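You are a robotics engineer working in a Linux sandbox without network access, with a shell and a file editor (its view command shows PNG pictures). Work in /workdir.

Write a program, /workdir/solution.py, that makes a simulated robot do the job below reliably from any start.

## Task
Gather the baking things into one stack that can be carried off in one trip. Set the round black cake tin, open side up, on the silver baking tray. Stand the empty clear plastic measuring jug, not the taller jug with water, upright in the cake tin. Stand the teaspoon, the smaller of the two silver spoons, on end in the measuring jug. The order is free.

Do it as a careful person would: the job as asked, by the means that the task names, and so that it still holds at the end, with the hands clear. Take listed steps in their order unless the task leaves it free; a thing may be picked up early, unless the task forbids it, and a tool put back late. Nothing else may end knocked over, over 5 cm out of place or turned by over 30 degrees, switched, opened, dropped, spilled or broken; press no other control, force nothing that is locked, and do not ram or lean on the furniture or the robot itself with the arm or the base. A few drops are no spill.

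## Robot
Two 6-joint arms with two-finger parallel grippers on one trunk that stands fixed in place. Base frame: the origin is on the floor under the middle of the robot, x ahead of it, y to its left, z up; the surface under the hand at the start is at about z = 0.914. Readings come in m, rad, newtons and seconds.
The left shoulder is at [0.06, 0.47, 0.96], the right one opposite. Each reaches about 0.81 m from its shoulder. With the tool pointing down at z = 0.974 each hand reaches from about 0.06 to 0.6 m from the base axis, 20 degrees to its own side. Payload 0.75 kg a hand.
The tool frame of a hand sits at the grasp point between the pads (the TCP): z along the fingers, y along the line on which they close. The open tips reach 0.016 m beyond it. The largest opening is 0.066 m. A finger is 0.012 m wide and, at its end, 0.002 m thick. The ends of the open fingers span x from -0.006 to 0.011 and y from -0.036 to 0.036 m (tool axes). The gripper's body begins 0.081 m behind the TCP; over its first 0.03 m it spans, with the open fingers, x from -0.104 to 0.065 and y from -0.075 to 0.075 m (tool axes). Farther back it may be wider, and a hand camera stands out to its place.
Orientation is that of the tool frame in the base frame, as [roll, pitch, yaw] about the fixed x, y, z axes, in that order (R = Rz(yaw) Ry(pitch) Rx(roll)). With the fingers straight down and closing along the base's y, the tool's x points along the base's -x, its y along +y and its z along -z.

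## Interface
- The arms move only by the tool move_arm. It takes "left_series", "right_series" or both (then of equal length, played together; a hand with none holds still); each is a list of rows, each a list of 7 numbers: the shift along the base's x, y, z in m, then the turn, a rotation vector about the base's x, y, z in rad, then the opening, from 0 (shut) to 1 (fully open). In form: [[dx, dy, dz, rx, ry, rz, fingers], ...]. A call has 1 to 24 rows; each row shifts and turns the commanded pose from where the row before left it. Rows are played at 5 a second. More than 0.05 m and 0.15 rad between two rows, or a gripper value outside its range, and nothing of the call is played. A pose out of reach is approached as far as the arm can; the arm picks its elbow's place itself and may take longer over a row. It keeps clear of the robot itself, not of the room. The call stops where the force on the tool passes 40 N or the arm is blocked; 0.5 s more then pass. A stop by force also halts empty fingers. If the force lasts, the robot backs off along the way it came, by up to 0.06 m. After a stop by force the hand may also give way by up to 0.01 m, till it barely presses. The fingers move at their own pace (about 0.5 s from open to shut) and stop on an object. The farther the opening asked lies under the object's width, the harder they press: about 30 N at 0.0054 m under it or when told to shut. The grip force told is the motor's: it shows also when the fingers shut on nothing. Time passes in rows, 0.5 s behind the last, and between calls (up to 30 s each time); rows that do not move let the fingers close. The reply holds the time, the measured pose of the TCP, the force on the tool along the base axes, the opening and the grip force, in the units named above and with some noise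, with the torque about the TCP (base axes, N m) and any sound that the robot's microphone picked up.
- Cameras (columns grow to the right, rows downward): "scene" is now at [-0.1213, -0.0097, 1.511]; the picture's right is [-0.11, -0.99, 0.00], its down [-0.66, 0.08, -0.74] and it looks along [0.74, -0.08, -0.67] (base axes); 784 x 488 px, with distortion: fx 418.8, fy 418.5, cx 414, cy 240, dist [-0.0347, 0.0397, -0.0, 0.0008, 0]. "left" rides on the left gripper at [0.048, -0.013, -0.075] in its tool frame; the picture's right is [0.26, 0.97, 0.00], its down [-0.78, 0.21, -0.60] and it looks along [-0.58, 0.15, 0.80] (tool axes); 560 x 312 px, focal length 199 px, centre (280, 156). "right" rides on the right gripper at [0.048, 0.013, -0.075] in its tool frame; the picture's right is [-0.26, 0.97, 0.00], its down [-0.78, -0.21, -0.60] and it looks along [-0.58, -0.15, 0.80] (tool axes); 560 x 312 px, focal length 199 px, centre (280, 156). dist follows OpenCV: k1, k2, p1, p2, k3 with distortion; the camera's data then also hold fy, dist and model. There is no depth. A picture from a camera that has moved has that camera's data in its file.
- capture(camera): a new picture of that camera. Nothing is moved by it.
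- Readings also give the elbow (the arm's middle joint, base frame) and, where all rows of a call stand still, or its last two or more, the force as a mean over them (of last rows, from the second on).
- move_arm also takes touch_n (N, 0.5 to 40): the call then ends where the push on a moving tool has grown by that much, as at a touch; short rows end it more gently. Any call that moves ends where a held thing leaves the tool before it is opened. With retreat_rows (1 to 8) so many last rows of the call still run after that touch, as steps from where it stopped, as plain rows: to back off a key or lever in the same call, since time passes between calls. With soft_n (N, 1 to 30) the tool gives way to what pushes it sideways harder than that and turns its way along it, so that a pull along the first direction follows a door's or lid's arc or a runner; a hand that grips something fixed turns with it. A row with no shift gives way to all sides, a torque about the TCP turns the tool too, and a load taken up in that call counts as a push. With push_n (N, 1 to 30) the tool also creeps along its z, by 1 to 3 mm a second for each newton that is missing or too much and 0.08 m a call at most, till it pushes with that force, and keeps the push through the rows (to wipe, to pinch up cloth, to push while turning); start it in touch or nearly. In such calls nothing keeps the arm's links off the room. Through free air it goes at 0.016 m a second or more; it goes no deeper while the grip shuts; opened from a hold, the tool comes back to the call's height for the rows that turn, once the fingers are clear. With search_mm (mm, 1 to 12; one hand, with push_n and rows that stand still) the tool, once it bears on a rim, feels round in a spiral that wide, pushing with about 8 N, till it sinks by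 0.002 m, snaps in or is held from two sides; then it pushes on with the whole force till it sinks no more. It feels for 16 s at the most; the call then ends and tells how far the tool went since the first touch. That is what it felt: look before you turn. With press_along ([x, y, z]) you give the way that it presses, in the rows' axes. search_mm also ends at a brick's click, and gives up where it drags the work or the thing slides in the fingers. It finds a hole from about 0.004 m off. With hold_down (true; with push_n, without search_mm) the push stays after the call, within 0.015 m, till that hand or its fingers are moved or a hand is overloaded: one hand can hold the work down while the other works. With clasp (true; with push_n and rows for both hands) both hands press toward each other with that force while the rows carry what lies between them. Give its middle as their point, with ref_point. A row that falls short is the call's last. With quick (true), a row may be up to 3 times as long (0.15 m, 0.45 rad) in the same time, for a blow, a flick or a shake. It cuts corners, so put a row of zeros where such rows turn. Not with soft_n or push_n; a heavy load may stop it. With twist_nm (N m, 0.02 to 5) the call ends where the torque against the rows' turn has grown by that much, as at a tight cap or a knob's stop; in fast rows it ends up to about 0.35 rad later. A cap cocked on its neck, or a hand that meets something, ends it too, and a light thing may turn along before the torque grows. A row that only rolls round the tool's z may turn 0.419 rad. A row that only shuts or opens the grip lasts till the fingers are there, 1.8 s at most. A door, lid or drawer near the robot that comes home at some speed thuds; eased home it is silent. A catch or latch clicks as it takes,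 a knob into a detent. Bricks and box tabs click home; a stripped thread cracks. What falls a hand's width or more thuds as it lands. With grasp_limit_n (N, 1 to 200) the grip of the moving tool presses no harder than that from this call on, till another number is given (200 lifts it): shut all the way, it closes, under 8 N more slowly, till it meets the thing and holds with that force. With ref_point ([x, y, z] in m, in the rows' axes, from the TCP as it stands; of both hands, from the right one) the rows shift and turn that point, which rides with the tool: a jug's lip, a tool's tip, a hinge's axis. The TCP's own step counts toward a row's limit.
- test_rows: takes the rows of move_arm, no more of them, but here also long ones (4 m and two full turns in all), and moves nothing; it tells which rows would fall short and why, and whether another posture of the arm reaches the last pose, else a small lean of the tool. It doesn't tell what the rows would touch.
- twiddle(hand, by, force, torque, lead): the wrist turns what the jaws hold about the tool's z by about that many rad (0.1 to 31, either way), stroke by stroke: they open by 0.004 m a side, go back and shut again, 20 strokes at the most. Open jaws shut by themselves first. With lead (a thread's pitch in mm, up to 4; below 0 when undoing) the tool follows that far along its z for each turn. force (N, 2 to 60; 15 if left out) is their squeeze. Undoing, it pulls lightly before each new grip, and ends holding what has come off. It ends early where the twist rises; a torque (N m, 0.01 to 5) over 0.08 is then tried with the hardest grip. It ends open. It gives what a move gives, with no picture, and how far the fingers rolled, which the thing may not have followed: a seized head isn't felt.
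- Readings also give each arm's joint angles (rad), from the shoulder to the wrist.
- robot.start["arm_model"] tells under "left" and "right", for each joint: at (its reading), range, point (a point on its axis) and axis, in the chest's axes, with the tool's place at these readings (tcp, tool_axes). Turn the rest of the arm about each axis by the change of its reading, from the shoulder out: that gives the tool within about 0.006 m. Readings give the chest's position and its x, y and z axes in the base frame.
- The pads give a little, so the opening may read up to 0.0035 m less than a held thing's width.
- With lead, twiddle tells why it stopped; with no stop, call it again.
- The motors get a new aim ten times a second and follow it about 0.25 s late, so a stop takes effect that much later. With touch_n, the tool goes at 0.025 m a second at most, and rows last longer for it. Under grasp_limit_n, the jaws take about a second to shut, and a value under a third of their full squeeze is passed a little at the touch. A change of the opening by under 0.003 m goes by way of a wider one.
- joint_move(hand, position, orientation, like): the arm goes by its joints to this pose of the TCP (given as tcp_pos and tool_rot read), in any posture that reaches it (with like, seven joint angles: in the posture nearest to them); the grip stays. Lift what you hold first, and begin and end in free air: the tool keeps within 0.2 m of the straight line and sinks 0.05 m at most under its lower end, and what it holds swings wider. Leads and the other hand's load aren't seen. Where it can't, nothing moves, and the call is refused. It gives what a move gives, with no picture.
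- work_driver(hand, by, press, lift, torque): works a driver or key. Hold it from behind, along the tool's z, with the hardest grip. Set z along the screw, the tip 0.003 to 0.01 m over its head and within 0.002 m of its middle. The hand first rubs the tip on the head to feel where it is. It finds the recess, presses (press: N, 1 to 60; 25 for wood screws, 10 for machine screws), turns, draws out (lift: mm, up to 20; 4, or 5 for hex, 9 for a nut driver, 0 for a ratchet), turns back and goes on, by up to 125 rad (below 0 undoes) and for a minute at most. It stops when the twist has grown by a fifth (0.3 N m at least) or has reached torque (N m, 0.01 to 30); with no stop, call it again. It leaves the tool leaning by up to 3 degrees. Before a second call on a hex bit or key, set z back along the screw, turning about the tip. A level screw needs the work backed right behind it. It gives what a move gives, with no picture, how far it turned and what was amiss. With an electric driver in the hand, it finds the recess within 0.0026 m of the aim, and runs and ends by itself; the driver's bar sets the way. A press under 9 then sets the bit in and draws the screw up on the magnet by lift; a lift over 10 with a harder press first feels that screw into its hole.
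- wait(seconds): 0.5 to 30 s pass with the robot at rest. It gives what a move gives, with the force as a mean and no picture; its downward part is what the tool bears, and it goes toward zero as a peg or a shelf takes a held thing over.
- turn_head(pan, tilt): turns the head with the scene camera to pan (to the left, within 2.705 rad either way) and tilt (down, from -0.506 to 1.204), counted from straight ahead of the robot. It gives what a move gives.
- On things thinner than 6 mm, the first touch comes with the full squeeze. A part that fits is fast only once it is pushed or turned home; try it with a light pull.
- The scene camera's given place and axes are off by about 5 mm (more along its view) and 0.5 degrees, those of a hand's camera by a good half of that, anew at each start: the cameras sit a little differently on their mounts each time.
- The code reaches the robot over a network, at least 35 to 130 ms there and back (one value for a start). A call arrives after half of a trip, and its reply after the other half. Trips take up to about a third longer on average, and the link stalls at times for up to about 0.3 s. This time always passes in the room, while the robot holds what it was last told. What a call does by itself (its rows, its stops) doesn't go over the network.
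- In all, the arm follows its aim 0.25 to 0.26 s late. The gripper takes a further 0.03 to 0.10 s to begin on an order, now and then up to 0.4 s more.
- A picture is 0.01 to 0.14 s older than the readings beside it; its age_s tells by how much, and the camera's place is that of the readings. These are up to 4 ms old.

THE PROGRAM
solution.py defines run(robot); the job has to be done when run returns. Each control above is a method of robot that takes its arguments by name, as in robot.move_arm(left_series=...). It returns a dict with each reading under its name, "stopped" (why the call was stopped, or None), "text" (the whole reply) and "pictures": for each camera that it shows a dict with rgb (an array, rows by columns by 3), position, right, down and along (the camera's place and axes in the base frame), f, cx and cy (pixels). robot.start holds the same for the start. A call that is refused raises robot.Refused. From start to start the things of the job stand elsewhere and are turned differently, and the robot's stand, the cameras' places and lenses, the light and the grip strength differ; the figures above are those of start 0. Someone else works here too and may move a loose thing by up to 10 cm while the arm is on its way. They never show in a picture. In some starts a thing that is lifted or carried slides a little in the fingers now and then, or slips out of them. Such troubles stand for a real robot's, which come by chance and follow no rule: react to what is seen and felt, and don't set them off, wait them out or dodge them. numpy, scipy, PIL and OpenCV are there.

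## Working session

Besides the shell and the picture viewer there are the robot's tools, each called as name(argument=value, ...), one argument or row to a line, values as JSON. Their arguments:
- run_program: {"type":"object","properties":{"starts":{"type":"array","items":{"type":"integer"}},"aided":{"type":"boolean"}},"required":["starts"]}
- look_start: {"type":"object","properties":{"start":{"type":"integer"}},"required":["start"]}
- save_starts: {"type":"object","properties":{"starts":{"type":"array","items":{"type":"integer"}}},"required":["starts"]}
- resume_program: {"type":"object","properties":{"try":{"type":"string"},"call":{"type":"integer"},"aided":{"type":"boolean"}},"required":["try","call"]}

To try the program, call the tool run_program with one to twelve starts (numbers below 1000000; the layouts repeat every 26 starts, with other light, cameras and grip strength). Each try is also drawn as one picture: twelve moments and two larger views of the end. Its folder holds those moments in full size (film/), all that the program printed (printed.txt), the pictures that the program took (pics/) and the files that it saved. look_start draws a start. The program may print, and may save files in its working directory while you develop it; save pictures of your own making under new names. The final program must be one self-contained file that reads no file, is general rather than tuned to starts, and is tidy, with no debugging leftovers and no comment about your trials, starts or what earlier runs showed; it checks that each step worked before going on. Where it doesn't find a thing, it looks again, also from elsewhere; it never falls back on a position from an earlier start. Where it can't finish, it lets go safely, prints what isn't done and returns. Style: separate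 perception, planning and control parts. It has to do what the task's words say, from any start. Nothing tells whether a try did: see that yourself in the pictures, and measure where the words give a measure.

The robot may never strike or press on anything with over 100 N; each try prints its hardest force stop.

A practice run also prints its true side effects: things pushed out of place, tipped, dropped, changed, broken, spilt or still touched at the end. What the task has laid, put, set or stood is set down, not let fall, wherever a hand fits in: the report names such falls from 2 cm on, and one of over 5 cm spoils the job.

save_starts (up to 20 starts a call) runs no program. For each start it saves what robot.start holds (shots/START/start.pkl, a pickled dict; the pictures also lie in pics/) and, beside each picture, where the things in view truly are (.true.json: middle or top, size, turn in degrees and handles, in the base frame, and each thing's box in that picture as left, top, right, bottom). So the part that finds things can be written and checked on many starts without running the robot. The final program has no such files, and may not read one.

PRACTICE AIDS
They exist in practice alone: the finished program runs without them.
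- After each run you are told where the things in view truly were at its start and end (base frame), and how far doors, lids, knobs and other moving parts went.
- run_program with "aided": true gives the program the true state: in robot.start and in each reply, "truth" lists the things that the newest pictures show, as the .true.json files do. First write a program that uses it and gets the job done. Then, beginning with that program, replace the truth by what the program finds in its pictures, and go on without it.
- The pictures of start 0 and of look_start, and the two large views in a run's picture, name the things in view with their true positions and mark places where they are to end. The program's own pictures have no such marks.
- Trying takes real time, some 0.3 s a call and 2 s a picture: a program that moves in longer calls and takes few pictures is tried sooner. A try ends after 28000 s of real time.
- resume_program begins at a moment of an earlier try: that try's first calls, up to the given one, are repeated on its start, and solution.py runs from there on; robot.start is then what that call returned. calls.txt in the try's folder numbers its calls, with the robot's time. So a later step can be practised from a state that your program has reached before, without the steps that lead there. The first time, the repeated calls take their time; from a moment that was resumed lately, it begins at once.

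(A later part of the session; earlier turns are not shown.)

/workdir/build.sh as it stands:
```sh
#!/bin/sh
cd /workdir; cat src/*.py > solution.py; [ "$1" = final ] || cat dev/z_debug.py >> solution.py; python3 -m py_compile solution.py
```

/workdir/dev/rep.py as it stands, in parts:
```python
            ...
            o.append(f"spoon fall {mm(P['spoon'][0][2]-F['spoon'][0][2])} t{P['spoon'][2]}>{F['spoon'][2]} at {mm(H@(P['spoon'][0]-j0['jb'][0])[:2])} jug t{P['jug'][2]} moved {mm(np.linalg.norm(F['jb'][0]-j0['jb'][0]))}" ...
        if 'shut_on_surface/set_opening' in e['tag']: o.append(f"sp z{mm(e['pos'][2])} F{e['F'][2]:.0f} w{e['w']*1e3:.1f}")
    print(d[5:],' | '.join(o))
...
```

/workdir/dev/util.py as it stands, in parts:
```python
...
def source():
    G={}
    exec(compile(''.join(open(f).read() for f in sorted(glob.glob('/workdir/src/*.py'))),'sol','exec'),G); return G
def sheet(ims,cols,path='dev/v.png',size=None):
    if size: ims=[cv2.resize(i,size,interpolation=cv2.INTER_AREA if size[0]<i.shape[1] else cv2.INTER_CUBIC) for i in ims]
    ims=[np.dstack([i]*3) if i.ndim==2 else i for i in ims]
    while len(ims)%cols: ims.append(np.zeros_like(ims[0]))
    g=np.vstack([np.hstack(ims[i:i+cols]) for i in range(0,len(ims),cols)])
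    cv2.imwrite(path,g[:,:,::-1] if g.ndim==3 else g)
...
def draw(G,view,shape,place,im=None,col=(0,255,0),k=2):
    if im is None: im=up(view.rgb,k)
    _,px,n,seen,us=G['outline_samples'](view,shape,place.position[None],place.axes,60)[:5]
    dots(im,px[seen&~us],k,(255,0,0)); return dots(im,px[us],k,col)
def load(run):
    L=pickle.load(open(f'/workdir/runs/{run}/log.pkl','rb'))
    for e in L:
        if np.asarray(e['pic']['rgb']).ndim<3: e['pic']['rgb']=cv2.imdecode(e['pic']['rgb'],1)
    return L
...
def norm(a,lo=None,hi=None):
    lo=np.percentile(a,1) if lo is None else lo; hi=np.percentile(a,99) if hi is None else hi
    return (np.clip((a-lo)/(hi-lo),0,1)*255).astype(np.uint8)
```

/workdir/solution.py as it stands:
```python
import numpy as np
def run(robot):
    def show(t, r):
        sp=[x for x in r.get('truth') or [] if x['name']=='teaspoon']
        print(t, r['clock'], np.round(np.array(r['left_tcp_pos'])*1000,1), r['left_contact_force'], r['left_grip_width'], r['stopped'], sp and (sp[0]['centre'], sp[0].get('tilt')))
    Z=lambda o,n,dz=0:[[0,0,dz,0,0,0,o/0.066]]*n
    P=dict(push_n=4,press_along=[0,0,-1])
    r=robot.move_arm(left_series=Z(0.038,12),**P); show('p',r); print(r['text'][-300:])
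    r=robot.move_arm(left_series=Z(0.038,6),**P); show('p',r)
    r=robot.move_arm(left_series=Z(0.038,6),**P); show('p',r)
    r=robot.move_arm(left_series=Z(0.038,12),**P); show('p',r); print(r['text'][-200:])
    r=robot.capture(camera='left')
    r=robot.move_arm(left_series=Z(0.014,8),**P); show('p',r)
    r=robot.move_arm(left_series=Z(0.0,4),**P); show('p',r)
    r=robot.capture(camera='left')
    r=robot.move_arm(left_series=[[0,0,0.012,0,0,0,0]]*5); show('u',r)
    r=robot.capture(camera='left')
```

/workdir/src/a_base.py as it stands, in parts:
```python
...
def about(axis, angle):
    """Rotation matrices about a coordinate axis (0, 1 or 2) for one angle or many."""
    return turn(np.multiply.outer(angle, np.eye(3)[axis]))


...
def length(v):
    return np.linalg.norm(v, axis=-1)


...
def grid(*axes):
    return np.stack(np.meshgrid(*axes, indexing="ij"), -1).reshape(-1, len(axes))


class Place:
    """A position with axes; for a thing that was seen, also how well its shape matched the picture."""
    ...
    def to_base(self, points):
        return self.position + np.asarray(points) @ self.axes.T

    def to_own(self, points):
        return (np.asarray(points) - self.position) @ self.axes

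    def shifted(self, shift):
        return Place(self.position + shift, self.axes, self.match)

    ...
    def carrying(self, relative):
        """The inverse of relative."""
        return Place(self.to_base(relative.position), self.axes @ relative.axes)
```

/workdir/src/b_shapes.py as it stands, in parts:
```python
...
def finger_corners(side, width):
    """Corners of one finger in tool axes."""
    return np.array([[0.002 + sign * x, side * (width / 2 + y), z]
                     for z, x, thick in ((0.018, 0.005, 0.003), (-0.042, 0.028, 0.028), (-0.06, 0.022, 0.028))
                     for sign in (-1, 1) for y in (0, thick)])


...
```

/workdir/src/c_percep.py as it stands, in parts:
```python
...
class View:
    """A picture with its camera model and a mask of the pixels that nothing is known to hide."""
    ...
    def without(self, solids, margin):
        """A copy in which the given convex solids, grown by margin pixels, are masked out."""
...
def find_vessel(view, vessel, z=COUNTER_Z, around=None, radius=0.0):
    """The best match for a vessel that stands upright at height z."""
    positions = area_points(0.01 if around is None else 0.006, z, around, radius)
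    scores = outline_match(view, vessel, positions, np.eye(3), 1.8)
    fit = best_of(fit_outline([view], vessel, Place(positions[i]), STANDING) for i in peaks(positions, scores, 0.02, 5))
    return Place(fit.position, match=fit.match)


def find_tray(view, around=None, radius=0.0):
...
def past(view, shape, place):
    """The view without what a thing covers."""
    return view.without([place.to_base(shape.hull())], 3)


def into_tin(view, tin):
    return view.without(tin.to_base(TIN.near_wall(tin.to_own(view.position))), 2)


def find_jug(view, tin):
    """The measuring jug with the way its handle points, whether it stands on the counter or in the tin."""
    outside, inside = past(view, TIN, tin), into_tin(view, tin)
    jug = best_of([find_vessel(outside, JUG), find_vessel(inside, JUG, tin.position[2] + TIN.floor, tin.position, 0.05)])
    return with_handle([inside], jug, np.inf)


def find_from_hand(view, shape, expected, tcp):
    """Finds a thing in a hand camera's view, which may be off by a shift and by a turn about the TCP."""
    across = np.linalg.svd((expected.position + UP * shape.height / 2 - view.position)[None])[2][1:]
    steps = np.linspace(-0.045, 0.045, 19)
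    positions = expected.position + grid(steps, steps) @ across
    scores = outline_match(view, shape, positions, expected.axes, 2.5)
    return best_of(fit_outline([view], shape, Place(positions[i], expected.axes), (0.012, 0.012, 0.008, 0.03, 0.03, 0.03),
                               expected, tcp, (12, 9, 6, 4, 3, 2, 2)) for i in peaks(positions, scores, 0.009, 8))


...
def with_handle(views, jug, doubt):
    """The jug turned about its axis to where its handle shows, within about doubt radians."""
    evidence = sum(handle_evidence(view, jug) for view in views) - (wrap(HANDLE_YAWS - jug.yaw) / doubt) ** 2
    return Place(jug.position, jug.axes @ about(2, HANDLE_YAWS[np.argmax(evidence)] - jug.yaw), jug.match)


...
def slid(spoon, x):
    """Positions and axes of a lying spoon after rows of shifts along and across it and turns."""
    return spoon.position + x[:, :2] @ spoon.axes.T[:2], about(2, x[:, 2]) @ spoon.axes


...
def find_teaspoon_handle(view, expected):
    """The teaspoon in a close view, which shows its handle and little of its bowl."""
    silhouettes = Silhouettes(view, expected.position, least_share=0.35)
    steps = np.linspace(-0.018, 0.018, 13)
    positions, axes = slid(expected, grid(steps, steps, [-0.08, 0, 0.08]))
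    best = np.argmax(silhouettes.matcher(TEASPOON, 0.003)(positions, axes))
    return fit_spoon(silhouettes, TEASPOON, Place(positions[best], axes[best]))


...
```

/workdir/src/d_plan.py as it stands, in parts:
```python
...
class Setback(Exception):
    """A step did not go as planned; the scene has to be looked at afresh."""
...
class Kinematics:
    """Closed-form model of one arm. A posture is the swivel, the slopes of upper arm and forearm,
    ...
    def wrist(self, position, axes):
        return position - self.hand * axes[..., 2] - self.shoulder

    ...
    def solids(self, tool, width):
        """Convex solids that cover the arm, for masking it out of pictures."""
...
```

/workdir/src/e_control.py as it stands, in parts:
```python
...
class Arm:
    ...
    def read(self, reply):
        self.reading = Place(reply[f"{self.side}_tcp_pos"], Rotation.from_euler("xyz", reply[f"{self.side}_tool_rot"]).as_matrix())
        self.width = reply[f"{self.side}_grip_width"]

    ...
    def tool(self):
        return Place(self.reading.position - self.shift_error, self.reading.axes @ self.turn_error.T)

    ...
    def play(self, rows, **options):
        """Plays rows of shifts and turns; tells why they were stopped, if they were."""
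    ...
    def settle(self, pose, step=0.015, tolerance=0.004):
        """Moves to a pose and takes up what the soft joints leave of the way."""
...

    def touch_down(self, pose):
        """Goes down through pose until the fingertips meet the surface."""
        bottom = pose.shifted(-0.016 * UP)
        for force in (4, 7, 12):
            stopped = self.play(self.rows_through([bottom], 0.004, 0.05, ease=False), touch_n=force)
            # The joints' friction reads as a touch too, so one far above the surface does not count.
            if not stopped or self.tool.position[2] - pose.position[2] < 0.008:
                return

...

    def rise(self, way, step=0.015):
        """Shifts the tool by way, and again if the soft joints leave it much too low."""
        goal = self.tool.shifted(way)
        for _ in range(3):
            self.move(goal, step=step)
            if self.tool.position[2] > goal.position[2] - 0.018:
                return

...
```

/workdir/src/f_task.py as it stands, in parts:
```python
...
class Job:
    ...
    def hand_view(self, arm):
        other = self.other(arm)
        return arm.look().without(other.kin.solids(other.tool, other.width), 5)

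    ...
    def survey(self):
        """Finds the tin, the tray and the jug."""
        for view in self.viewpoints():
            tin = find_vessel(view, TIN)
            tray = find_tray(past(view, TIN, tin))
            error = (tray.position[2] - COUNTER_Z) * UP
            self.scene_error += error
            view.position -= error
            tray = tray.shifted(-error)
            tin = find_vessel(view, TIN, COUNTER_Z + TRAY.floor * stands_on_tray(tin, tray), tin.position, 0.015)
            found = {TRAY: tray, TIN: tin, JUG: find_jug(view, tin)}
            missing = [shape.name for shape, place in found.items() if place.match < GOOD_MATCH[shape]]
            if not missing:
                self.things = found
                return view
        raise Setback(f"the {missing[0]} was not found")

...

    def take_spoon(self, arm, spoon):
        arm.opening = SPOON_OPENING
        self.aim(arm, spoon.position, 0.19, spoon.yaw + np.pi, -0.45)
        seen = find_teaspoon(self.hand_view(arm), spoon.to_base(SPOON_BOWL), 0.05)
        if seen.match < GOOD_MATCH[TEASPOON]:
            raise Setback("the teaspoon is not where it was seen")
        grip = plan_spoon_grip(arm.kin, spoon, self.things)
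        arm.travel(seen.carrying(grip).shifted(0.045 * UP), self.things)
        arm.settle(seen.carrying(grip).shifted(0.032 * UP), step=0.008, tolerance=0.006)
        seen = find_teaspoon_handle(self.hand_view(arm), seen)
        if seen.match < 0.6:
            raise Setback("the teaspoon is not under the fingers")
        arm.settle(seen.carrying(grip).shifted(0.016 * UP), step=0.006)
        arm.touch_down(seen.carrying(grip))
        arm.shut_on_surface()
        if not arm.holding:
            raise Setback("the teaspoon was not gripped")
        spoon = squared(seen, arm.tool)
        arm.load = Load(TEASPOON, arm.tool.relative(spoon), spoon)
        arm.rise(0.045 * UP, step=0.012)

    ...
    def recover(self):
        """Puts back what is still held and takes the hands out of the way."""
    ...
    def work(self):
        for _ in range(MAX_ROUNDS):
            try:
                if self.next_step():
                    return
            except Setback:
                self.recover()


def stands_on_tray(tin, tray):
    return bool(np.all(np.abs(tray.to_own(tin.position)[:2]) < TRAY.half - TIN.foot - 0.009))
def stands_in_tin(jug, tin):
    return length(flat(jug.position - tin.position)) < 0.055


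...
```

View /workdir/dev/v.png

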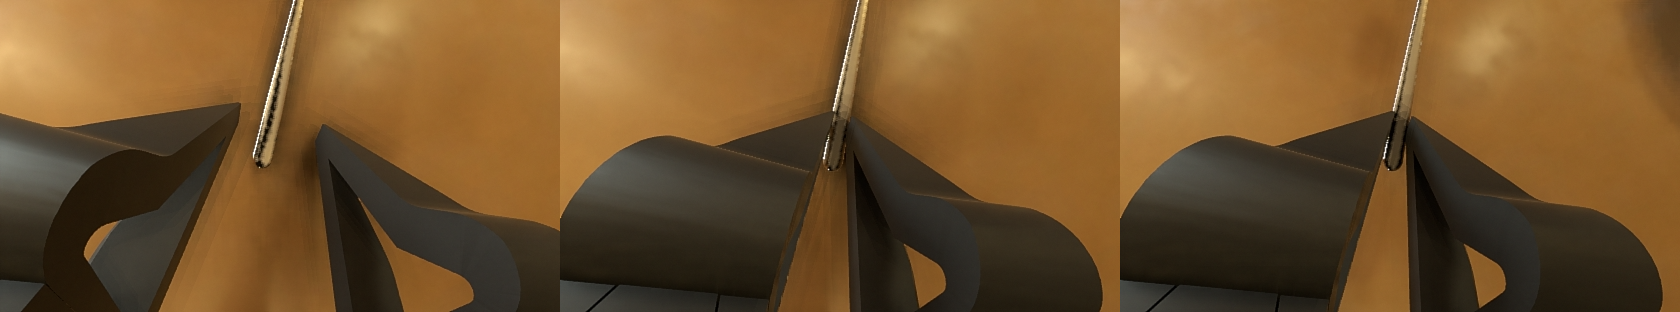

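```bash
cd /workdir && cat > dev/t9.py <<'EOF'
"""jug matches in survey pictures: inside the tin and on the counter, against truth"""
from dev.util import *
from multiprocessing import Pool
import os
G=source(); globals().update({k:v for k,v in G.items() if k not in ('run',) and not k.startswith('__')})
def one(d):
    out=[]
    if not os.path.exists(d+'/log.pkl'): return out
    last=None
    for i,e in enumerate(load(d[5:])):
        if 'survey' not in e['tag'] or 'tin' not in e['truth'] or e['cam']!='scene': continue
        T=e['truth']; key=(tuple(T['tin'][0]),tuple(T['jb'][0]))
        if key==last: continue
        last=key
        v=View(e['pic']); tin=find_vessel(v,TIN,COUNTER_Z+0.004,T['tin'][0],0.03)
        a=find_vessel(past(v,TIN,tin),JUG); b=find_vessel(into_tin(v,tin),JUG,tin.position[2]+TIN.floor,tin.position,0.05)
        out.append((d[5:],i,np.linalg.norm((T['tin'][0]-T['jb'][0])[:2])<0.06,a.match,b.match))
    return out
if __name__=='__main__':
    R=sum(Pool(8).map(one,sorted(sum((glob.glob(f'runs/{p}*') for p in sys.argv[1:]),[]))),[])
    for ins in (False,True):
        print('in tin' if ins else 'on counter'); print(' counter',np.round(sorted(r[3] for r in R if r[2]==ins),2)); print(' inside',np.round(sorted(r[4] for r in R if r[2]==ins),2))
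EOF
nproc; OMP_NUM_THREADS=1 python3 -m dev.t9 008 009 010 011
python3 - <<'EOF'
import sys; sys.path.insert(0,'/workdir')
from dev.util import *
G=source(); globals().update(G)
for n in (104,108):
    j=json.load(open(f'runs/013_start2/pics/{n}_left.json')); j['rgb']=cv2.imread(f'runs/013_start2/pics/{n}_left.png')[:,:,::-1]
    v=View(j); tool=Place([.4272,.3902,.9239] if n==104 else [.4273,.3916,.923],Rotation.from_euler('xyz',[3.139,-.595,2.538]).as_matrix()); w=0.038 if n==104 else 0.008
    low=min(tool.to_base(finger_corners(s,w))[:,2].min() for s in (-1,1)); dz=COUNTER_Z-low; v.position[2]+=dz; tool=tool.shifted(dz*UP)
    v=v.without([tool.to_base(finger_corners(s,w)) for s in (-1,1)],8)
    s=find_teaspoon_handle(v,Place([.38,.42,.914],about(2,np.radians(145))))
    print(dz,s.position,np.degrees(s.yaw),s.match,s.to_own(tool.to_base(FINGERTIPS)))
EOF
```

```text
2
on counter
 counter [0.7  0.7  0.7  0.72 0.78 0.82 0.82 0.82 0.83 0.83 0.83 0.83 0.83 0.83
 0.83 0.83 0.84 0.84 0.88 0.88 0.88 0.88 0.88 0.88 0.88 0.88 0.89 0.89
 0.9  0.91]
 inside [0.13 0.24 0.27 0.28 0.28 0.28 0.28 0.3  0.3  0.31 0.31 0.32 0.32 0.32
 0.32 0.32 0.33 0.33 0.33 0.33 0.33 0.33 0.33 0.33 0.34 0.34 0.34 0.34
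 0.35 0.38]
in tin
 counter [0.26 0.26 0.28 0.29 0.53 0.54 0.6  0.6  0.62 0.63]
 inside [0.48 0.49 0.49 0.51 0.58 0.59 0.6  0.62 0.69 0.69]
0.0067353853374129136 [0.3761086  0.41967285 0.914     ] 145.57295779513086 0.8880786127271303 [-0.04900913 -0.00464246  0.00394556]
0.007603178840818292 [0.35048587 0.44075837 0.914     ] 147.86478897565414 0.7021091014857932 [-0.08140856  0.00030828  0.00391336]
```

```bash
cd /workdir && python3 - <<'EOF'
import json,glob,collections,numpy as np
D=collections.defaultdict(list)
for s in range(26):
    f=glob.glob(f'shots/{s}/**/*scene*.true.json',recursive=True)[0]
    j=json.load(open(f)); 
    T=j if isinstance(j,list) else j.get('things',j)
    for t in T: D[t['name']].append((t.get('centre') or t.get('top'),t.get('size')))
for k,v in D.items():
    c=np.array([x[0] for x in v]); print(k,len(v),np.round(c.min(0),2),np.round(c.max(0),2),v[0][1])
EOF
```

```text
cake tin 26 [ 0.35 -0.4   0.95] [ 0.64 -0.2   0.95] [0.21, 0.207, 0.075]
baking tray 26 [ 0.41 -0.07  0.92] [0.55 0.1  0.92] [0.39, 0.27, 0.018]
measuring jug 50 [0.47 0.22 0.92] [0.71 0.44 0.99] [0.173, 0.12, 0.145]
teaspoon 26 [0.29 0.18 0.92] [0.46 0.42 0.92] [0.14, 0.029, 0.014]
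dinner plate 2 [0.48 0.6  0.93] [0.48 0.6  0.93] [0.27, 0.266, 0.025]
```

```bash
cd /workdir && python3 - <<'EOF'
from dev.util import *
G=source(); globals().update(G)
e=load('011_start2')[34]; v=View(e['pic'])
im=draw(G,v,JUG,Place([.844,.673,.914]))
sheet([im[:600,:1100]],1)
EOF
```

```text
(no output)
```

View /workdir/dev/v.png

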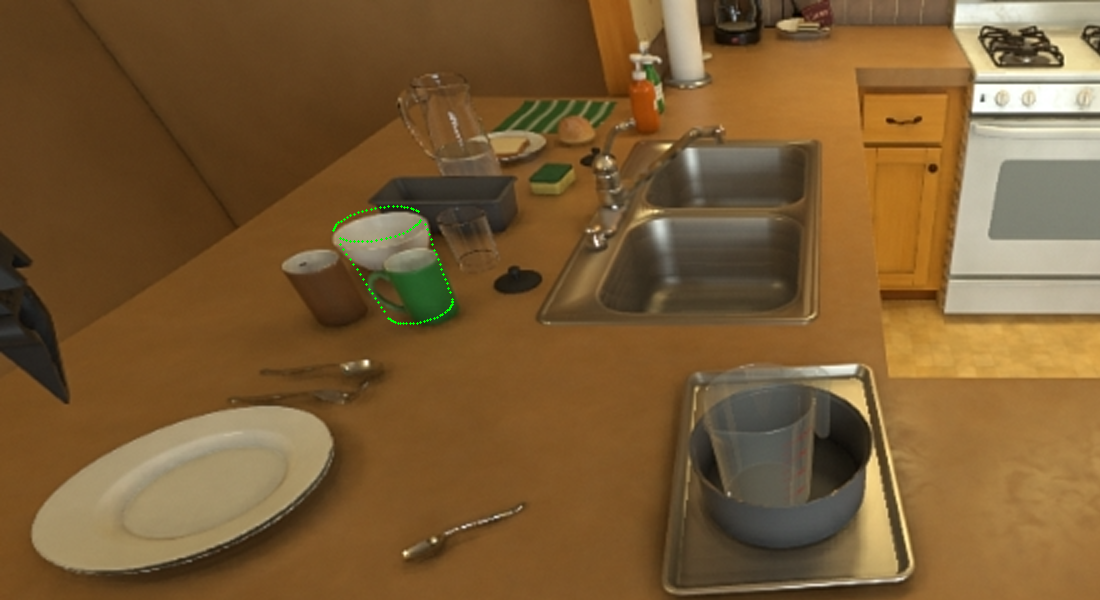

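```bash
cd /workdir && python3 - <<'EOF'
import re
def sub(f,a,b):
    s=open(f).read(); assert s.count(a)==1,(f,a,s.count(a)); open(f,'w').write(s.replace(a,b))
def between(f,a,b,new):
    s=open(f).read(); i=s.index(a); j=s.index(b,i); open(f,'w').write(s[:i]+new+s[j:])
open('dev/ed.py','w').write('''def sub(f,a,b):
    f='/workdir/src/'+f if '/' not in f else f
    s=open(f).read(); assert s.count(a)==1,(f,a,s.count(a)); open(f,'w').write(s.replace(a,b))
def between(f,a,b,new):
    f='/workdir/src/'+f if '/' not in f else f
    s=open(f).read(); i=s.index(a); j=s.index(b,i) if b else len(s); open(f,'w').write(s[:i]+new+s[j:])
''')
between('src/c_percep.py','def find_jug(','def find_from_hand','''def find_jug(view, tin, expected_in_tin):
    """The measuring jug with the way its handle points, whether it stands on the counter or in the tin."""
    inside = into_tin(view, tin)
    on_counter = find_vessel(past(view, TIN, tin), JUG)
    in_tin = find_vessel(inside, JUG, tin.position[2] + TIN.floor, tin.position, 0.05)
    allowance = 0.35 if expected_in_tin else 0.2  # less of the jug shows in the tin
    return with_handle([inside], in_tin if in_tin.match + allowance > on_counter.match else on_counter, np.inf)


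''')
between('src/c_percep.py','    steps = np.linspace(-0.018, 0.018, 13)','    best = np.argmax(silhouettes.matcher','''    positions, axes = slid(expected, grid(np.linspace(-0.03, 0.03, 21), np.linspace(-0.018, 0.018, 13), [-0.08, 0, 0.08]))
''')
between('src/e_control.py','    def touch_down','    def rise','''    def press_down(self, rows):
        stopped = self.play([np.zeros(6)] * rows, push_n=4, press_along=[0, 0, -1])
        if stopped:
            raise Setback(stopped)

    def touch_down(self, z):
        """Sinks until the fingertips bear lightly on the surface at height z, and takes the reading's error from that."""
        self.press_down(10)
        for _ in range(5):
            before = self.reading.position[2]
            self.press_down(4)
            if before - self.reading.position[2] < 0.001:
                lowest = min(self.tool.to_base(finger_corners(side, self.width))[:, 2].min() for side in (-1, 1))
                self.shift_error = self.shift_error + (lowest - z) * UP
                return
        raise Setback("the fingers did not meet the surface")

    def shut_on_surface(self):
        """Shuts the fingers with their tips kept on the surface, so that they catch a flat thing."""
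        for self.opening, rows in ((0.016, 7), (0, 4)):
            self.press_down(rows)

''')
between('src/f_task.py','        seen = find_teaspoon_handle(self.hand_view(arm), seen)','        arm.shut_on_surface()','''        seen = self.straddle(arm, self.close_look(arm, seen), grip)
''')
sub('src/f_task.py','''    def take_spoon(self''','''    def close_look(self, arm, expected):
        seen = find_teaspoon_handle(self.hand_view(arm), expected)
        if seen.match < 0.6:
            raise Setback("the teaspoon is not under the fingers")
        return seen

    def straddle(self, arm, spoon, grip):
        """Sets the fingertips down either side of the spoon's handle; gives the spoon as seen from there."""
        for _ in range(3):
            arm.settle(spoon.carrying(grip).shifted(0.014 * UP), step=0.008)
            arm.touch_down(spoon.position[2])
            spoon = self.close_look(arm, spoon)
            if np.all(np.abs(spoon.to_own(arm.tool.to_base(FINGERTIPS)) - SPOON_GRIP)[:2] < 0.008):
                return spoon
            arm.rise(0.025 * UP)
        raise Setback("the fingers did not come down beside the teaspoon's handle")

    def take_spoon(self''')
sub('src/f_task.py','JUG: find_jug(view, tin)}','JUG: find_jug(view, tin, JUG in self.things and stands_in_tin(self.things[JUG], self.things[TIN]))}')
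sub('src/f_task.py','''            except Setback:
                self.recover()''','''            except Setback:
                try:
                    self.recover()
                except Setback:
                    pass''')
sub('dev/rep.py',"if 'shut_on_surface/set_opening' in e['tag']:","if 'shut_on_surface' in e['tag'] and 'shut_on_surface' in E[i-1]['tag']:")
EOF
./build.sh
```

```text
(no output)
```

run_program(
  starts=[12,2,5,6,7,8,9,24],
  aided=true,
)

```text
start 12: the program ran to its end; ended at 168 s after 94 calls; force stops 0; side effects: none; picture: runs/014_start12/film.png
truly, at the start (base frame, m): cake tin middle [0.511, -0.199, 0.951], turned 167.0 degrees; baking tray middle [0.485, 0.089, 0.923], turned 0.0 degrees; measuring jug middle [0.493, 0.441, 0.986], turned -174.0 degrees; teaspoon middle [0.332, 0.351, 0.921], turned 105.0 degrees; measuring jug top [0.508, 0.443, 0.918], turned -174.0 degrees
truly, at the end (base frame, m): cake tin middle [0.438, 0.088, 0.955], turned 167.0 degrees; baking tray middle [0.485, 0.089, 0.923], turned 0.0 degrees; measuring jug middle [0.448, 0.093, 0.994], turned -151.0 degrees; teaspoon middle [0.469, 0.078, 0.99], turned 128.0 degrees; measuring jug top [0.461, 0.1, 0.926], turned -151.0 degrees; dinner plate middle [0.43, 0.745, 0.933], turned -73.0 degrees; dinner plate middle [0.43, 0.745, 0.926], turned -90.0 degrees

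start 2: the program ran to its end; ended at 148 s after 89 calls; force stops 0; side effects: none; picture: runs/014_start2/film.png
truly, at the start (base frame, m): cake tin middle [0.413, -0.307, 0.951], turned -86.0 degrees; baking tray middle [0.477, 0.056, 0.923], turned 5.0 degrees; measuring jug middle [0.556, 0.367, 0.986], turned -75.0 degrees; teaspoon middle [0.377, 0.424, 0.921], turned 143.0 degrees; measuring jug top [0.552, 0.381, 0.918], turned -75.0 degrees
truly, at the end (base frame, m): cake tin middle [0.443, 0.054, 0.955], turned -84.0 degrees; baking tray middle [0.477, 0.056, 0.923], turned 5.0 degrees; measuring jug middle [0.437, 0.062, 0.994], turned -53.0 degrees; teaspoon middle [0.453, 0.062, 0.991], turned 133.0 degrees; measuring jug top [0.428, 0.074, 0.926], turned -53.0 degrees; dinner plate middle [0.43, 0.745, 0.933], turned -73.0 degrees; dinner plate middle [0.43, 0.745, 0.926], turned -90.0 degrees

start 5: the program ran to its end; ended at 135 s after 78 calls; force stops 0; side effects: none; picture: runs/014_start5/film.png
truly, at the start (base frame, m): cake tin middle [0.548, -0.268, 0.951], turned 118.0 degrees; baking tray middle [0.515, 0.06, 0.923], turned -176.0 degrees; measuring jug middle [0.593, 0.427, 0.986], turned -12.0 degrees; teaspoon middle [0.33, 0.366, 0.921], turned 108.0 degrees; measuring jug top [0.579, 0.43, 0.918], turned -12.0 degrees
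truly, at the end (base frame, m): cake tin middle [0.445, 0.053, 0.955], turned 108.0 degrees; baking tray middle [0.515, 0.06, 0.923], turned -175.0 degrees; measuring jug middle [0.441, 0.059, 0.994], turned -33.0 degrees; teaspoon middle [0.435, 0.05, 0.987], turned 137.0 degrees; measuring jug top [0.428, 0.067, 0.926], turned -33.0 degrees; dinner plate middle [0.48, 0.695, 0.933], turned -73.0 degrees; dinner plate middle [0.48, 0.695, 0.926], turned -90.0 degrees

start 6: the program ran to its end; ended at 162 s after 89 calls; force stops 0; side effects: none; picture: runs/014_start6/film.png
truly, at the start (base frame, m): cake tin middle [0.533, -0.281, 0.951], turned 159.0 degrees; baking tray middle [0.5, 0.05, 0.923], turned 0.0 degrees; measuring jug middle [0.602, 0.267, 0.986], turned -179.0 degrees; teaspoon middle [0.338, 0.225, 0.921], turned -3.0 degrees; measuring jug top [0.617, 0.267, 0.918], turned -179.0 degrees
truly, at the end (base frame, m): cake tin middle [0.45, 0.049, 0.955], turned 149.0 degrees; baking tray middle [0.5, 0.05, 0.923], turned 0.0 degrees; measuring jug middle [0.46, 0.054, 0.994], turned -157.0 degrees; teaspoon middle [0.489, 0.045, 0.989], turned 130.0 degrees; measuring jug top [0.473, 0.059, 0.926], turned -157.0 degrees; dinner plate middle [0.48, 0.695, 0.933], turned -73.0 degrees; dinner plate middle [0.48, 0.695, 0.926], turned -90.0 degrees

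start 7: the program ran to its end; ended at 128 s after 75 calls; force stops 0; side effects: none; picture: runs/014_start7/film.png
truly, at the start (base frame, m): cake tin middle [0.485, -0.319, 0.951], turned 15.0 degrees; baking tray middle [0.504, 0.018, 0.923], turned -3.0 degrees; measuring jug middle [0.604, 0.311, 0.986], turned -77.0 degrees; teaspoon middle [0.328, 0.325, 0.921], turned 178.0 degrees; measuring jug top [0.601, 0.325, 0.918], turned -77.0 degrees
truly, at the end (base frame, m): cake tin middle [0.444, 0.019, 0.955], turned 15.0 degrees; baking tray middle [0.504, 0.018, 0.923], turned -3.0 degrees; measuring jug middle [0.443, 0.027, 0.994], turned -87.0 degrees; teaspoon middle [0.46, 0.024, 0.99], turned 140.0 degrees; measuring jug top [0.443, 0.042, 0.926], turned -87.0 degrees; dinner plate middle [0.43, 0.695, 0.933], turned -73.0 degrees; dinner plate middle [0.43, 0.695, 0.926], turned -90.0 degrees

start 8: the program ran to its end; ended at 184 s after 102 calls; force stops 2, the hardest at 40 N; side effects: none; picture: runs/014_start8/film.png
truly, at the start (base frame, m): cake tin middle [0.56, -0.288, 0.951], turned -17.0 degrees; baking tray middle [0.55, 0.05, 0.923], turned 0.0 degrees; measuring jug middle [0.626, 0.387, 0.986], turned -155.0 degrees; teaspoon middle [0.395, 0.311, 0.921], turned -63.0 degrees; measuring jug top [0.639, 0.393, 0.918], turned -155.0 degrees
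truly, at the end (base frame, m): cake tin middle [0.483, 0.026, 0.955], turned -14.0 degrees; baking tray middle [0.55, 0.05, 0.923], turned 0.0 degrees; measuring jug middle [0.485, 0.041, 0.994], turned -152.0 degrees; teaspoon middle [0.519, 0.038, 0.989], turned 125.0 degrees; measuring jug top [0.498, 0.048, 0.926], turned -152.0 degrees; dinner plate middle [0.53, 0.695, 0.933], turned -73.0 degrees; dinner plate middle [0.53, 0.695, 0.926], turned -90.0 degrees

start 9: the program ran to its end; ended at 133 s after 73 calls; force stops 0; side effects: none; picture: runs/014_start9/film.png
truly, at the start (base frame, m): cake tin middle [0.507, -0.325, 0.951], turned -72.0 degrees; baking tray middle [0.5, 0.05, 0.923], turned 0.0 degrees; measuring jug middle [0.544, 0.345, 0.986], turned -143.0 degrees; teaspoon middle [0.36, 0.363, 0.921], turned 57.0 degrees; measuring jug top [0.556, 0.354, 0.918], turned -143.0 degrees
truly, at the end (base frame, m): cake tin middle [0.448, 0.049, 0.955], turned -74.0 degrees; baking tray middle [0.5, 0.05, 0.923], turned 0.0 degrees; measuring jug middle [0.456, 0.053, 0.994], turned -164.0 degrees; teaspoon middle [0.489, 0.039, 0.991], turned 141.0 degrees; measuring jug top [0.47, 0.057, 0.926], turned -164.0 degrees; dinner plate middle [0.48, 0.695, 0.933], turned -73.0 degrees; dinner plate middle [0.48, 0.695, 0.926], turned -90.0 degrees

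start 24: the program ran to its end; ended at 228 s after 135 calls; force stops 0; side effects: none; picture: runs/014_start24/film.png
truly, at the start (base frame, m): cake tin middle [0.427, -0.395, 0.951], turned 144.0 degrees; baking tray middle [0.5, -0.05, 0.923], turned 0.0 degrees; measuring jug middle [0.624, 0.283, 0.986], turned 102.0 degrees; teaspoon middle [0.32, 0.3, 0.921], turned 72.0 degrees; measuring jug top [0.627, 0.269, 0.918], turned 102.0 degrees
truly, at the end (base frame, m): cake tin middle [0.432, -0.043, 0.955], turned 144.0 degrees; baking tray middle [0.5, -0.05, 0.923], turned 0.0 degrees; measuring jug middle [0.43, -0.039, 0.994], turned 51.0 degrees; teaspoon middle [0.445, -0.065, 0.992], turned 158.0 degrees; measuring jug top [0.421, -0.05, 0.926], turned 51.0 degrees; dinner plate middle [0.48, 0.595, 0.933], turned -73.0 degrees; dinner plate middle [0.48, 0.595, 0.926], turned -90.0 degrees
```

```bash
cd /workdir && python3 -m dev.rep 014
```

```text
014_start2 tin push 0,-2 t0 e 1,4,0 w3.7 | fall 1 t0 F11 | jug push 1,3 t1 e -5,6,12 w4.3 | fall 1 t1 F-2 | sp z923 F10 w7.7 | spoon fall 13 t77>70 at 17,10 jug t0 moved 0
    hand .91 .93 .66 .91 .88 .89 .91 .91 .62 ; held .96 .91 .95 .93 .87 .48 .58 .70 .70 .66 ; the cake tin has been moved; spoon_evidence  1.000
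014_start5 tin push 5,3 t0 e -4,-2,-2 w3.5 | fall 11 t3 F1 | jug push -1,-4 t1 e -6,-8,5 w4.5 | fall 1 t1 F-5 | sp z930 F8 w7.6 | spoon fall 22 t72>63 at 5,-9 jug t0 moved 0
    hand .94 .89 .92 .92 .91 .92 .92 .77 ; held .97 .95 .79 .96 .91 .71 .70 .67 .64 .61 ; spoon_evidence  0.900
014_start6 tin push 12,-14 t2 e 7,-4,1 w3.1 | fall 4 t2 F6 | jug push -7,5 t1 e -7,0,4 w8.3 | fall 1 t1 F6 | sp z928 F6 w7.8 | spoon fall 11 t73>65 at 13,3 jug t0 moved 0
    hand .90 .69 .91 .90 .89 .88 .69 ; held .97 .93 .92 .92 .79 .62 .60 .74 .74 ; the teaspoon is not under the fingers; spoon_evidence  1.000
014_start7 tin push 0,1 t0 e -7,4,2 w3.7 | fall 10 t4 F3 | jug push 0,0 t2 e 4,-1,3 w7.8 | fall 2 t2 F10 | sp z927 F10 w8.2 | spoon fall 3 t75>68 at 18,0 jug t0 moved 0
    hand .93 .81 .91 .91 .90 .75 ; held .96 .95 .94 .94 .96 .86 .50 .42 .45 ; spoon_evidence  1.000
014_start8 tin push 0,-3 t0 e 0,1,-2 w3.7 | jug push 1,0 t3 e -2,3,8 w5.6 | jug push -5,0 t4 e -4,2,9 w7.6 | fall 1 t1 F9 | sp z927 F8 w7.5 | spoon fall 9 t78>66 at 12,9 jug t0 moved 3
    hand .93 .92 .77 .78 .92 .92 .91 .71 ; held .96 .97 .92 .91 .57 .60 .60 ; the cake tin has been moved; stopped in row 4 (right hand): the force on the tool passed its limit ; stopped in row 1 (right hand): the force on the tool passed its limit ; the cake tin is not in the fingers; the cake tin is not in the fingers; spoon_evidence  1.000
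014_start9 tin push 1,-7 t0 e -6,4,-1 w4.0 | fall 2 t1 F10 | jug push 1,2 t1 e -4,2,8 w8.3 | fall 1 t1 F5 | sp z928 F10 w8.2 | spoon fall 8 t78>70 at 17,0 jug t0 moved 0
    hand .89 .84 .87 .89 .89 .63 ; held .97 .92 .94 .90 .92 .66 .72 .70 ; spoon_evidence  0.950
014_start12 tin push -4,-4 t1 e 7,3,4 w2.7 | fall 4 t2 F-8 | jug push 3,-5 t2 e 5,5,10 w5.2 | fall 2 t2 F7 | sp z926 F10 w8.2 | spoon fall 26 t74>68 at -13,6 jug t0 moved 0
    hand .91 .90 .82 .92 .91 .90 .90 .67 ; held .97 .94 .93 .93 .85 .71 .70 .73 .74 ; the cake tin has been moved; spoon_evidence  1.000
014_start24 tin push -9,3 t0 e -13,12,-4 w2.5 | fall 2 t1 F4 | jug push -11,-7 t0 e 4,-1,0 w8.8 | jug push -10,-7 t2 e 5,0,0 w9.1 | jug push -10,-5 t2 e 5,0,0 w9.3 | fall 3 t4 F8 | sp z930 F9 w7.4 | spoon fall 9 t79>73 at 20,6 jug t0 moved 8
    hand .85 .68 .93 .92 .72 .94 .73 .92 .91 .91 .64 ; held .96 .89 .96 .95 .69 .51 .57 .73 .53 .71 .41 .41 .36 ; the left hand did not get where it was sent; the left hand did not get where it was sent; spoon_evidence  1.000
```

```bash
cd /workdir && sed -n '22,85p' runs/014_start8/out.txt | cut -c1-200
```

```text
  = find_vessel cake tin <619,-301,914 y0 t0 m0.97>
  = find_tray  <544,47,913 y-0 t0 m0.98>
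  = find_vessel cake tin <620,-301,914 y0 t0 m0.98>
  = find_jug  <638,393,914 y-154 t0 m0.84>
  = plan_transfer cake tin <7,-100,46 y179 t151 m0.00> 484,49,918 0.000 0.000
14 27.1 r travel/move 505,-300,1096 off -4,-2,-2 Fz -8.3 w 65.9  
15 PIC 4 right sight/hand_view/look 
  = find_from_hand cake tin <619,-302,911 y0 t1 m0.92>
16 28.9 r travel/move 607,-398,1041 off -4,1,2 Fz 7.0 w 65.9  
17 PIC 5 scene transfer/pinch/scene 
  = find_vessel cake tin <620,-302,914 y0 t0 m0.97>
18 31.2 r settle/move 628,-401,957 off -2,1,1 Fz 7.0 w 65.9  
19 32.4 r pinch/set_opening 628,-400,956 off -2,1,0 Fz 7.3 w 3.7  tin[626,-302,952 y-16 t0 f914]
20 PIC 6 scene transfer/pinch/scene 
  = fit_outline cake tin <620,-307,914 y0 t0 m0.97>
21 34.0 r settle/move 626,-402,978 off -4,0,-23 Fz -11.3 w 3.5  tin[624,-304,973 y-17 t2 f930]
22 35.2 r settle/move 630,-401,987 off -3,-1,-37 Fz -14.1 w 3.5  tin[628,-303,984 y-17 t1 f943]
23 PIC 7 scene transfer/lift/scene tin[628,-304,984 y-17 t1 f944]
  = find_held cake tin <622,-306,945 y-0 t1 m0.96>
24 39.1 r transfer/move 497,-44,1029 off 2,0,-15 Fz -16.0 w 3.6  tin[492,56,1022 y-16 t1 f982]
25 PIC 8 scene transfer/set_down/scene tin[490,54,1020 y-15 t2 f978]
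  = find_tray  <476,48,915 y-0 t0 m0.82>
  = find_held cake tin <495,53,977 y-1 t3 m0.97>
26 41.2 r settle/move 484,-45,996 off 0,0,0 Fz -13.0 w 3.6 row 4 (right hand): the force on the tool passed its limit at 40 N (the readings are from after the stop) tin[477,54,984 y-15 t5 f937]
SETBACK stopped in row 4 (right hand): the force on the tool passed its limit at 40 N (the readings are from after the stop); the commanded pose is now the measured one
27 42.6 r recover/move 483,-48,995 off 0,0,0 Fz 1.2 w 3.6 row 1 (right hand): the force on the tool passed its limit at 40 N (the readings are from after the stop) tin[474,51,980 y-14 t6 f930]
SETBACK stopped in row 1 (right hand): the force on the tool passed its limit at 40 N (the readings are from after the stop); the commanded pose is now the measured one
28 48.0 r travel/move 321,-586,1215 off 8,0,11 Fz 12.8 w 66.0  tin[483,26,955 y-14 t0 f918]
29 49.1 r travel/move 246,-595,1222 off 4,-1,12 Fz 12.1 w 66.0  
SETBACK the cake tin is not in the fingers
30 PIC 9 scene survey/viewpoints/scene 
  = find_vessel cake tin <483,24,914 y0 t0 m0.94>
  = find_tray  <544,47,914 y-0 t0 m0.98>
  = find_vessel cake tin <478,24,918 y0 t0 m0.94>
  = find_jug  <638,392,914 y-154 t0 m0.84>
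  = plan_transfer measuring jug <-37,-45,124 y-26 t134 m0.00> 473,30,922 -2.688 0.100
31 55.7 l travel/move 515,393,1127 off -8,5,-1 Fz -7.5 w 65.9  
32 PIC 10 left sight/hand_view/look 
  = find_from_hand measuring jug <638,395,924 y-154 t1 m0.77>
33 57.5 l travel/move 625,455,1122 off -2,3,2 Fz 7.4 w 65.9  
34 PIC 11 scene transfer/pinch/scene 
  = find_vessel measuring jug <638,392,914 y0 t0 m0.85>
35 59.8 l settle/move 650,453,1047 off -2,5,2 Fz 6.7 w 65.9  
36 60.9 l pinch/set_opening 650,451,1047 off -2,2,3 Fz 9.0 w 5.6  jug[625,391,989 y-157 t3 f913] jb[640,393,920]
37 PIC 12 scene transfer/pinch/scene 
  = fit_outline measuring jug <633,390,917 y-156 t3 m0.92>
38 62.6 l settle/move 648,451,1073 off -4,3,-16 Fz -10.2 w 5.0  jug[624,390,1014 y-155 t2 f938] jb[637,394,946]
39 63.8 l settle/move 653,451,1091 off -1,3,-17 Fz -7.6 w 5.0  jug[630,390,1032 y-155 t3 f957] jb[645,393,964]
40 PIC 13 scene transfer/lift/scene 
  = find_held measuring jug <637,389,962 y-156 t3 m0.92>
  = with_handle  <637,389,962 y-156 t3 m0.92>
41 67.7 l transfer/move 492,94,1184 off -2,1,-8 Fz -17.5 w 5.2  jug[479,38,1117 y-153 t8 f1032] jb[502,47,1052]
42 73.0 r travel/move 401,-114,1171 off 1,-1,10 Fz -12.8 w 66.0  jug[480,37,1119 y-153 t8 f1033] jb[502,46,1053]
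SETBACK the cake tin is not in the fingers
43 74.0 l recover/move 492,93,1186 off -2,0,-6 Fz -9.6 w 5.2  
44 77.8 l travel/move 650,451,1089 off -4,2,-4 Fz 6.7 w 5.2  jug[630,392,1026 y-153 t2 f950] jb[646,399,958]
45 78.9 l settle/move 652,452,1064 off -4,5,-1 Fz 6.4 w 5.2  jug[633,393,1002 y-152 t2 f926] jb[648,400,934]
46 80.5 l recover/move 652,449,1050 off -3,6,3 Fz 10.6 w 5.2  jug[634,390,988 y-152 t2 f912] jb[649,398,920]
47 82.3 l let_go/set_opening 653,450,1050 off -3,6,3 Fz 0.5 w 37.7  jug[636,391,986 y-151 t0 f914] jb[649,398,918]
48 84.2 l rise/move 626,448,1092 off 2,3,-29 Fz -8.6 w 37.7  jug[636,392,986 y-150 t0 f914] jb[648,399,918]
49 85.7 l rise/move 624,450,1125 off 5,1,-27 Fz -3.7 w 37.7  
50 86.5 r let_go/set_opening 401,-112,1173 off 1,1,12 Fz -3.7 w 66.0  
51 88.4 r rise/move 391,-134,1244 off 1,2,9 Fz -19.9 w 66.0  
52 91.2 l travel/move 240,598,1235 off 4,5,-2 Fz 9.4 w 65.9  
```

```bash
cd /workdir && awk '/plan_transfer measuring/{f=1} f' runs/014_start24/out.txt | head -36 | cut -c1-200
```

```text
  = plan_transfer measuring jug <-37,45,124 y26 t134 m0.00> 427,-38,922 0.908 0.200
25 43.1 l travel/move 526,349,1120 off -4,8,0 Fz -10.0 w 66.2  
26 PIC 9 left sight/hand_view/look 
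  = find_from_hand measuring jug <634,278,913 y102 t5 m0.68>
27 44.9 l travel/move 569,240,1115 off -1,9,5 Fz 7.9 w 66.2  
28 PIC 10 scene transfer/pinch/scene 
  = find_vessel measuring jug <621,267,914 y0 t0 m0.88>
29 47.2 l settle/move 586,213,1038 off -3,5,4 Fz 8.2 w 66.2  
30 48.1 l settle/move 586,214,1032 off -5,2,-2 Fz -4.4 w 66.2  jug[623,283,986 y100 t0 f914] jb[626,269,918]
31 49.1 l settle/move 588,218,1034 off -5,3,-6 Fz -6.5 w 66.2  
32 50.3 l pinch/set_opening 588,219,1036 off -4,3,-4 Fz 0.3 w 8.8  jug[609,288,987 y112 t0 f914] jb[615,274,918]
33 PIC 11 scene transfer/pinch/scene 
  = fit_outline measuring jug <609,272,914 y108 t1 m0.67>
34 52.0 l settle/move 589,218,1072 off -3,2,-13 Fz -10.9 w 8.8  jug[609,287,1023 y112 t1 f950] jb[614,273,955]
35 PIC 12 scene transfer/lift/scene 
  = find_held measuring jug <605,270,951 y109 t3 m0.69>
  = with_handle  <605,270,951 y110 t3 m0.69>
36 55.6 l transfer/move 374,-41,1175 off 3,2,-7 Fz -15.4 w 8.5  jug[438,-30,1133 y53 t19 f1030] jb[428,-64,1072]
37 59.4 r travel/move 371,-206,1155 off -5,-6,8 Fz 5.8 w 65.8  jug[437,-31,1134 y53 t19 f1031] jb[428,-64,1073]
38 PIC 13 scene transfer/set_down/scene 
  = find_vessel cake tin <431,-44,918 y0 t0 m0.93>
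39 PIC 14 right sight/hand_view/look 
  = find_from_hand cake tin <422,-22,938 y1 t4 m0.93>
  = find_held measuring jug <429,-71,1070 y52 t18 m0.51>
  = with_handle  <429,-71,1070 y54 t18 m0.51>
40 61.9 l settle/move 353,-54,1135 off 2,2,-3 Fz 6.1 w 8.5  jug[417,-31,1094 y51 t1 f1019] jb[408,-44,1026]
41 62.9 l settle/move 354,-54,1131 off 1,2,-3 Fz -16.3 w 8.5  jug[418,-29,1090 y52 t0 f1017] jb[408,-40,1021]
42 PIC 15 scene transfer/set_down/scene jb[409,-40,1021]
  = find_vessel cake tin <431,-44,918 y0 t0 m0.93>
43 PIC 16 right sight/hand_view/look 
  = find_from_hand cake tin <431,-44,919 y-0 t1 m0.92>
  = find_held measuring jug <410,-43,1017 y55 t1 m0.57>
  = with_handle  <410,-43,1017 y60 t1 m0.57>
44 64.8 l settle/move 350,-57,1130 off 2,2,-4 Fz -2.0 w 8.5  jug[415,-32,1089 y52 t0 f1016] jb[406,-43,1021]
45 65.8 l settle/move 351,-59,1123 off 3,1,-10 Fz 11.4 w 8.5  jug[416,-33,1083 y52 t1 f1009] jb[407,-44,1014]
46 67.4 l settle/move 351,-60,1114 off 4,-2,-26 Fz 7.8 w 8.5  jug[416,-33,1074 y52 t1 f999] jb[407,-43,1005]
```

```bash
cd /workdir && python3 - <<'EOF'
from dev.util import *
G=source(); globals().update(G)
L=load('014_start8'); e=L[8]; v=View(e['pic'])
st=pickle.load(open('shots/8/start.pkl','rb')); K={s:Kinematics(st,s) for s in ('left','right')}
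sol=[x for s,a in e['arms'].items() for x in K[s].solids(Place(a[0]-a[2],a[1]@a[3].T),a[4])]
v.position[2]+=0.001
v=past(v.without(sol,5),TIN,Place([.495,.053,.977]))
known=Place(*e['things']['baking tray']); f=find_tray(v,known.position,0.12)
print(f.position,f.match,find_tray(v,known.position,0.0).match)
im=draw(G,v,TRAY,f); im=draw(G,v,TRAY,known,im,(0,200,255))
sheet([im[250:800,400:1500]],1)
E=pickle.load(open('runs/014_start8/ev.pkl','rb'))
for x in E:
    if 20<x['n']<28: print(x['n'],length(K[x['side']].wrist(x['pos'],Rotation.from_euler('xyz',x['rot']).as_matrix())),x['F'])
print(K['left'].upper+K['left'].fore)
for d in sorted(glob.glob('runs/01[014]_*')):
    E=pickle.load(open(d+'/ev.pkl','rb')); 
    sp=[(round(length(K[x['side']].wrist(x['pos'],Rotation.from_euler('xyz',x['rot']).as_matrix())),3),round(np.linalg.norm(x['F'])),x['tag'].split('/')[-4]) for x in E]
    print(d[5:],[round(x['truth']['tin'][3]*1000) for x in E if 'transfer/move' in x['tag'] and x['side']=='right'],[round(x['truth']['jug'][3]*1000) for x in E if 'transfer/move' in x['tag'] and x['side']=='left'],[(float(a),b,c) for a,b,c in sorted(sp)[-2:]])
EOF
```

```text
[0.47511652 0.04786521 0.91381242] 0.8181255117096959 0.5783407684629734
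21 0.5225281289474326 [-14.7, -2.4, -11.3]
22 0.5260766853566996 [-3.7, 0.5, -14.1]
24 0.5973894677535391 [-22.9, -29.6, -16.0]
26 0.5897147387213654 [-23.0, -28.6, -13.0]
27 0.5903050346348113 [-0.1, -0.4, 1.2]
0.6058024225522732
010_start2 [959] [1013] [(0.575, 34, 'transfer'), (0.584, 18, 'settle')]
010_start21 [971] [] [(0.606, 9, 'settle'), (0.606, 10, 'settle')]
010_start4 [968] [1014] [(0.587, 33, 'transfer'), (0.596, 32, 'settle')]
011_start12 [969] [1023] [(0.586, 35, 'transfer'), (0.593, 23, 'rise')]
011_start2 [966] [1014] [(0.577, 36, 'transfer'), (0.581, 16, 'rise')]
011_start21 [974] [1026] [(0.581, 33, 'transfer'), (0.587, 10, 'rise')]
011_start22 [979] [1021, 1022] [(0.6, 4, 'transfer'), (0.601, 27, 'transfer')]
014_start12 [967] [1023] [(0.594, 12, 'transfer'), (0.6, 31, 'rise')]
014_start2 [956] [1013] [(0.576, 35, 'transfer'), (0.581, 15, 'rise')]
014_start24 [954] [1030, 1030, 1033] [(0.598, 33, 'settle'), (0.6, 15, 'recover')]
014_start5 [979] [1036] [(0.581, 34, 'transfer'), (0.593, 33, 'rise')]
014_start6 [962] [1025] [(0.595, 39, 'transfer'), (0.6, 34, 'rise')]
014_start7 [970] [1037] [(0.565, 10, 'rise'), (0.587, 36, 'transfer')]
014_start8 [982] [1032, 1029] [(0.59, 39, 'settle'), (0.597, 41, 'transfer')]
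014_start9 [965] [1047] [(0.578, 30, 'transfer'), (0.579, 8, 'rise')]
```

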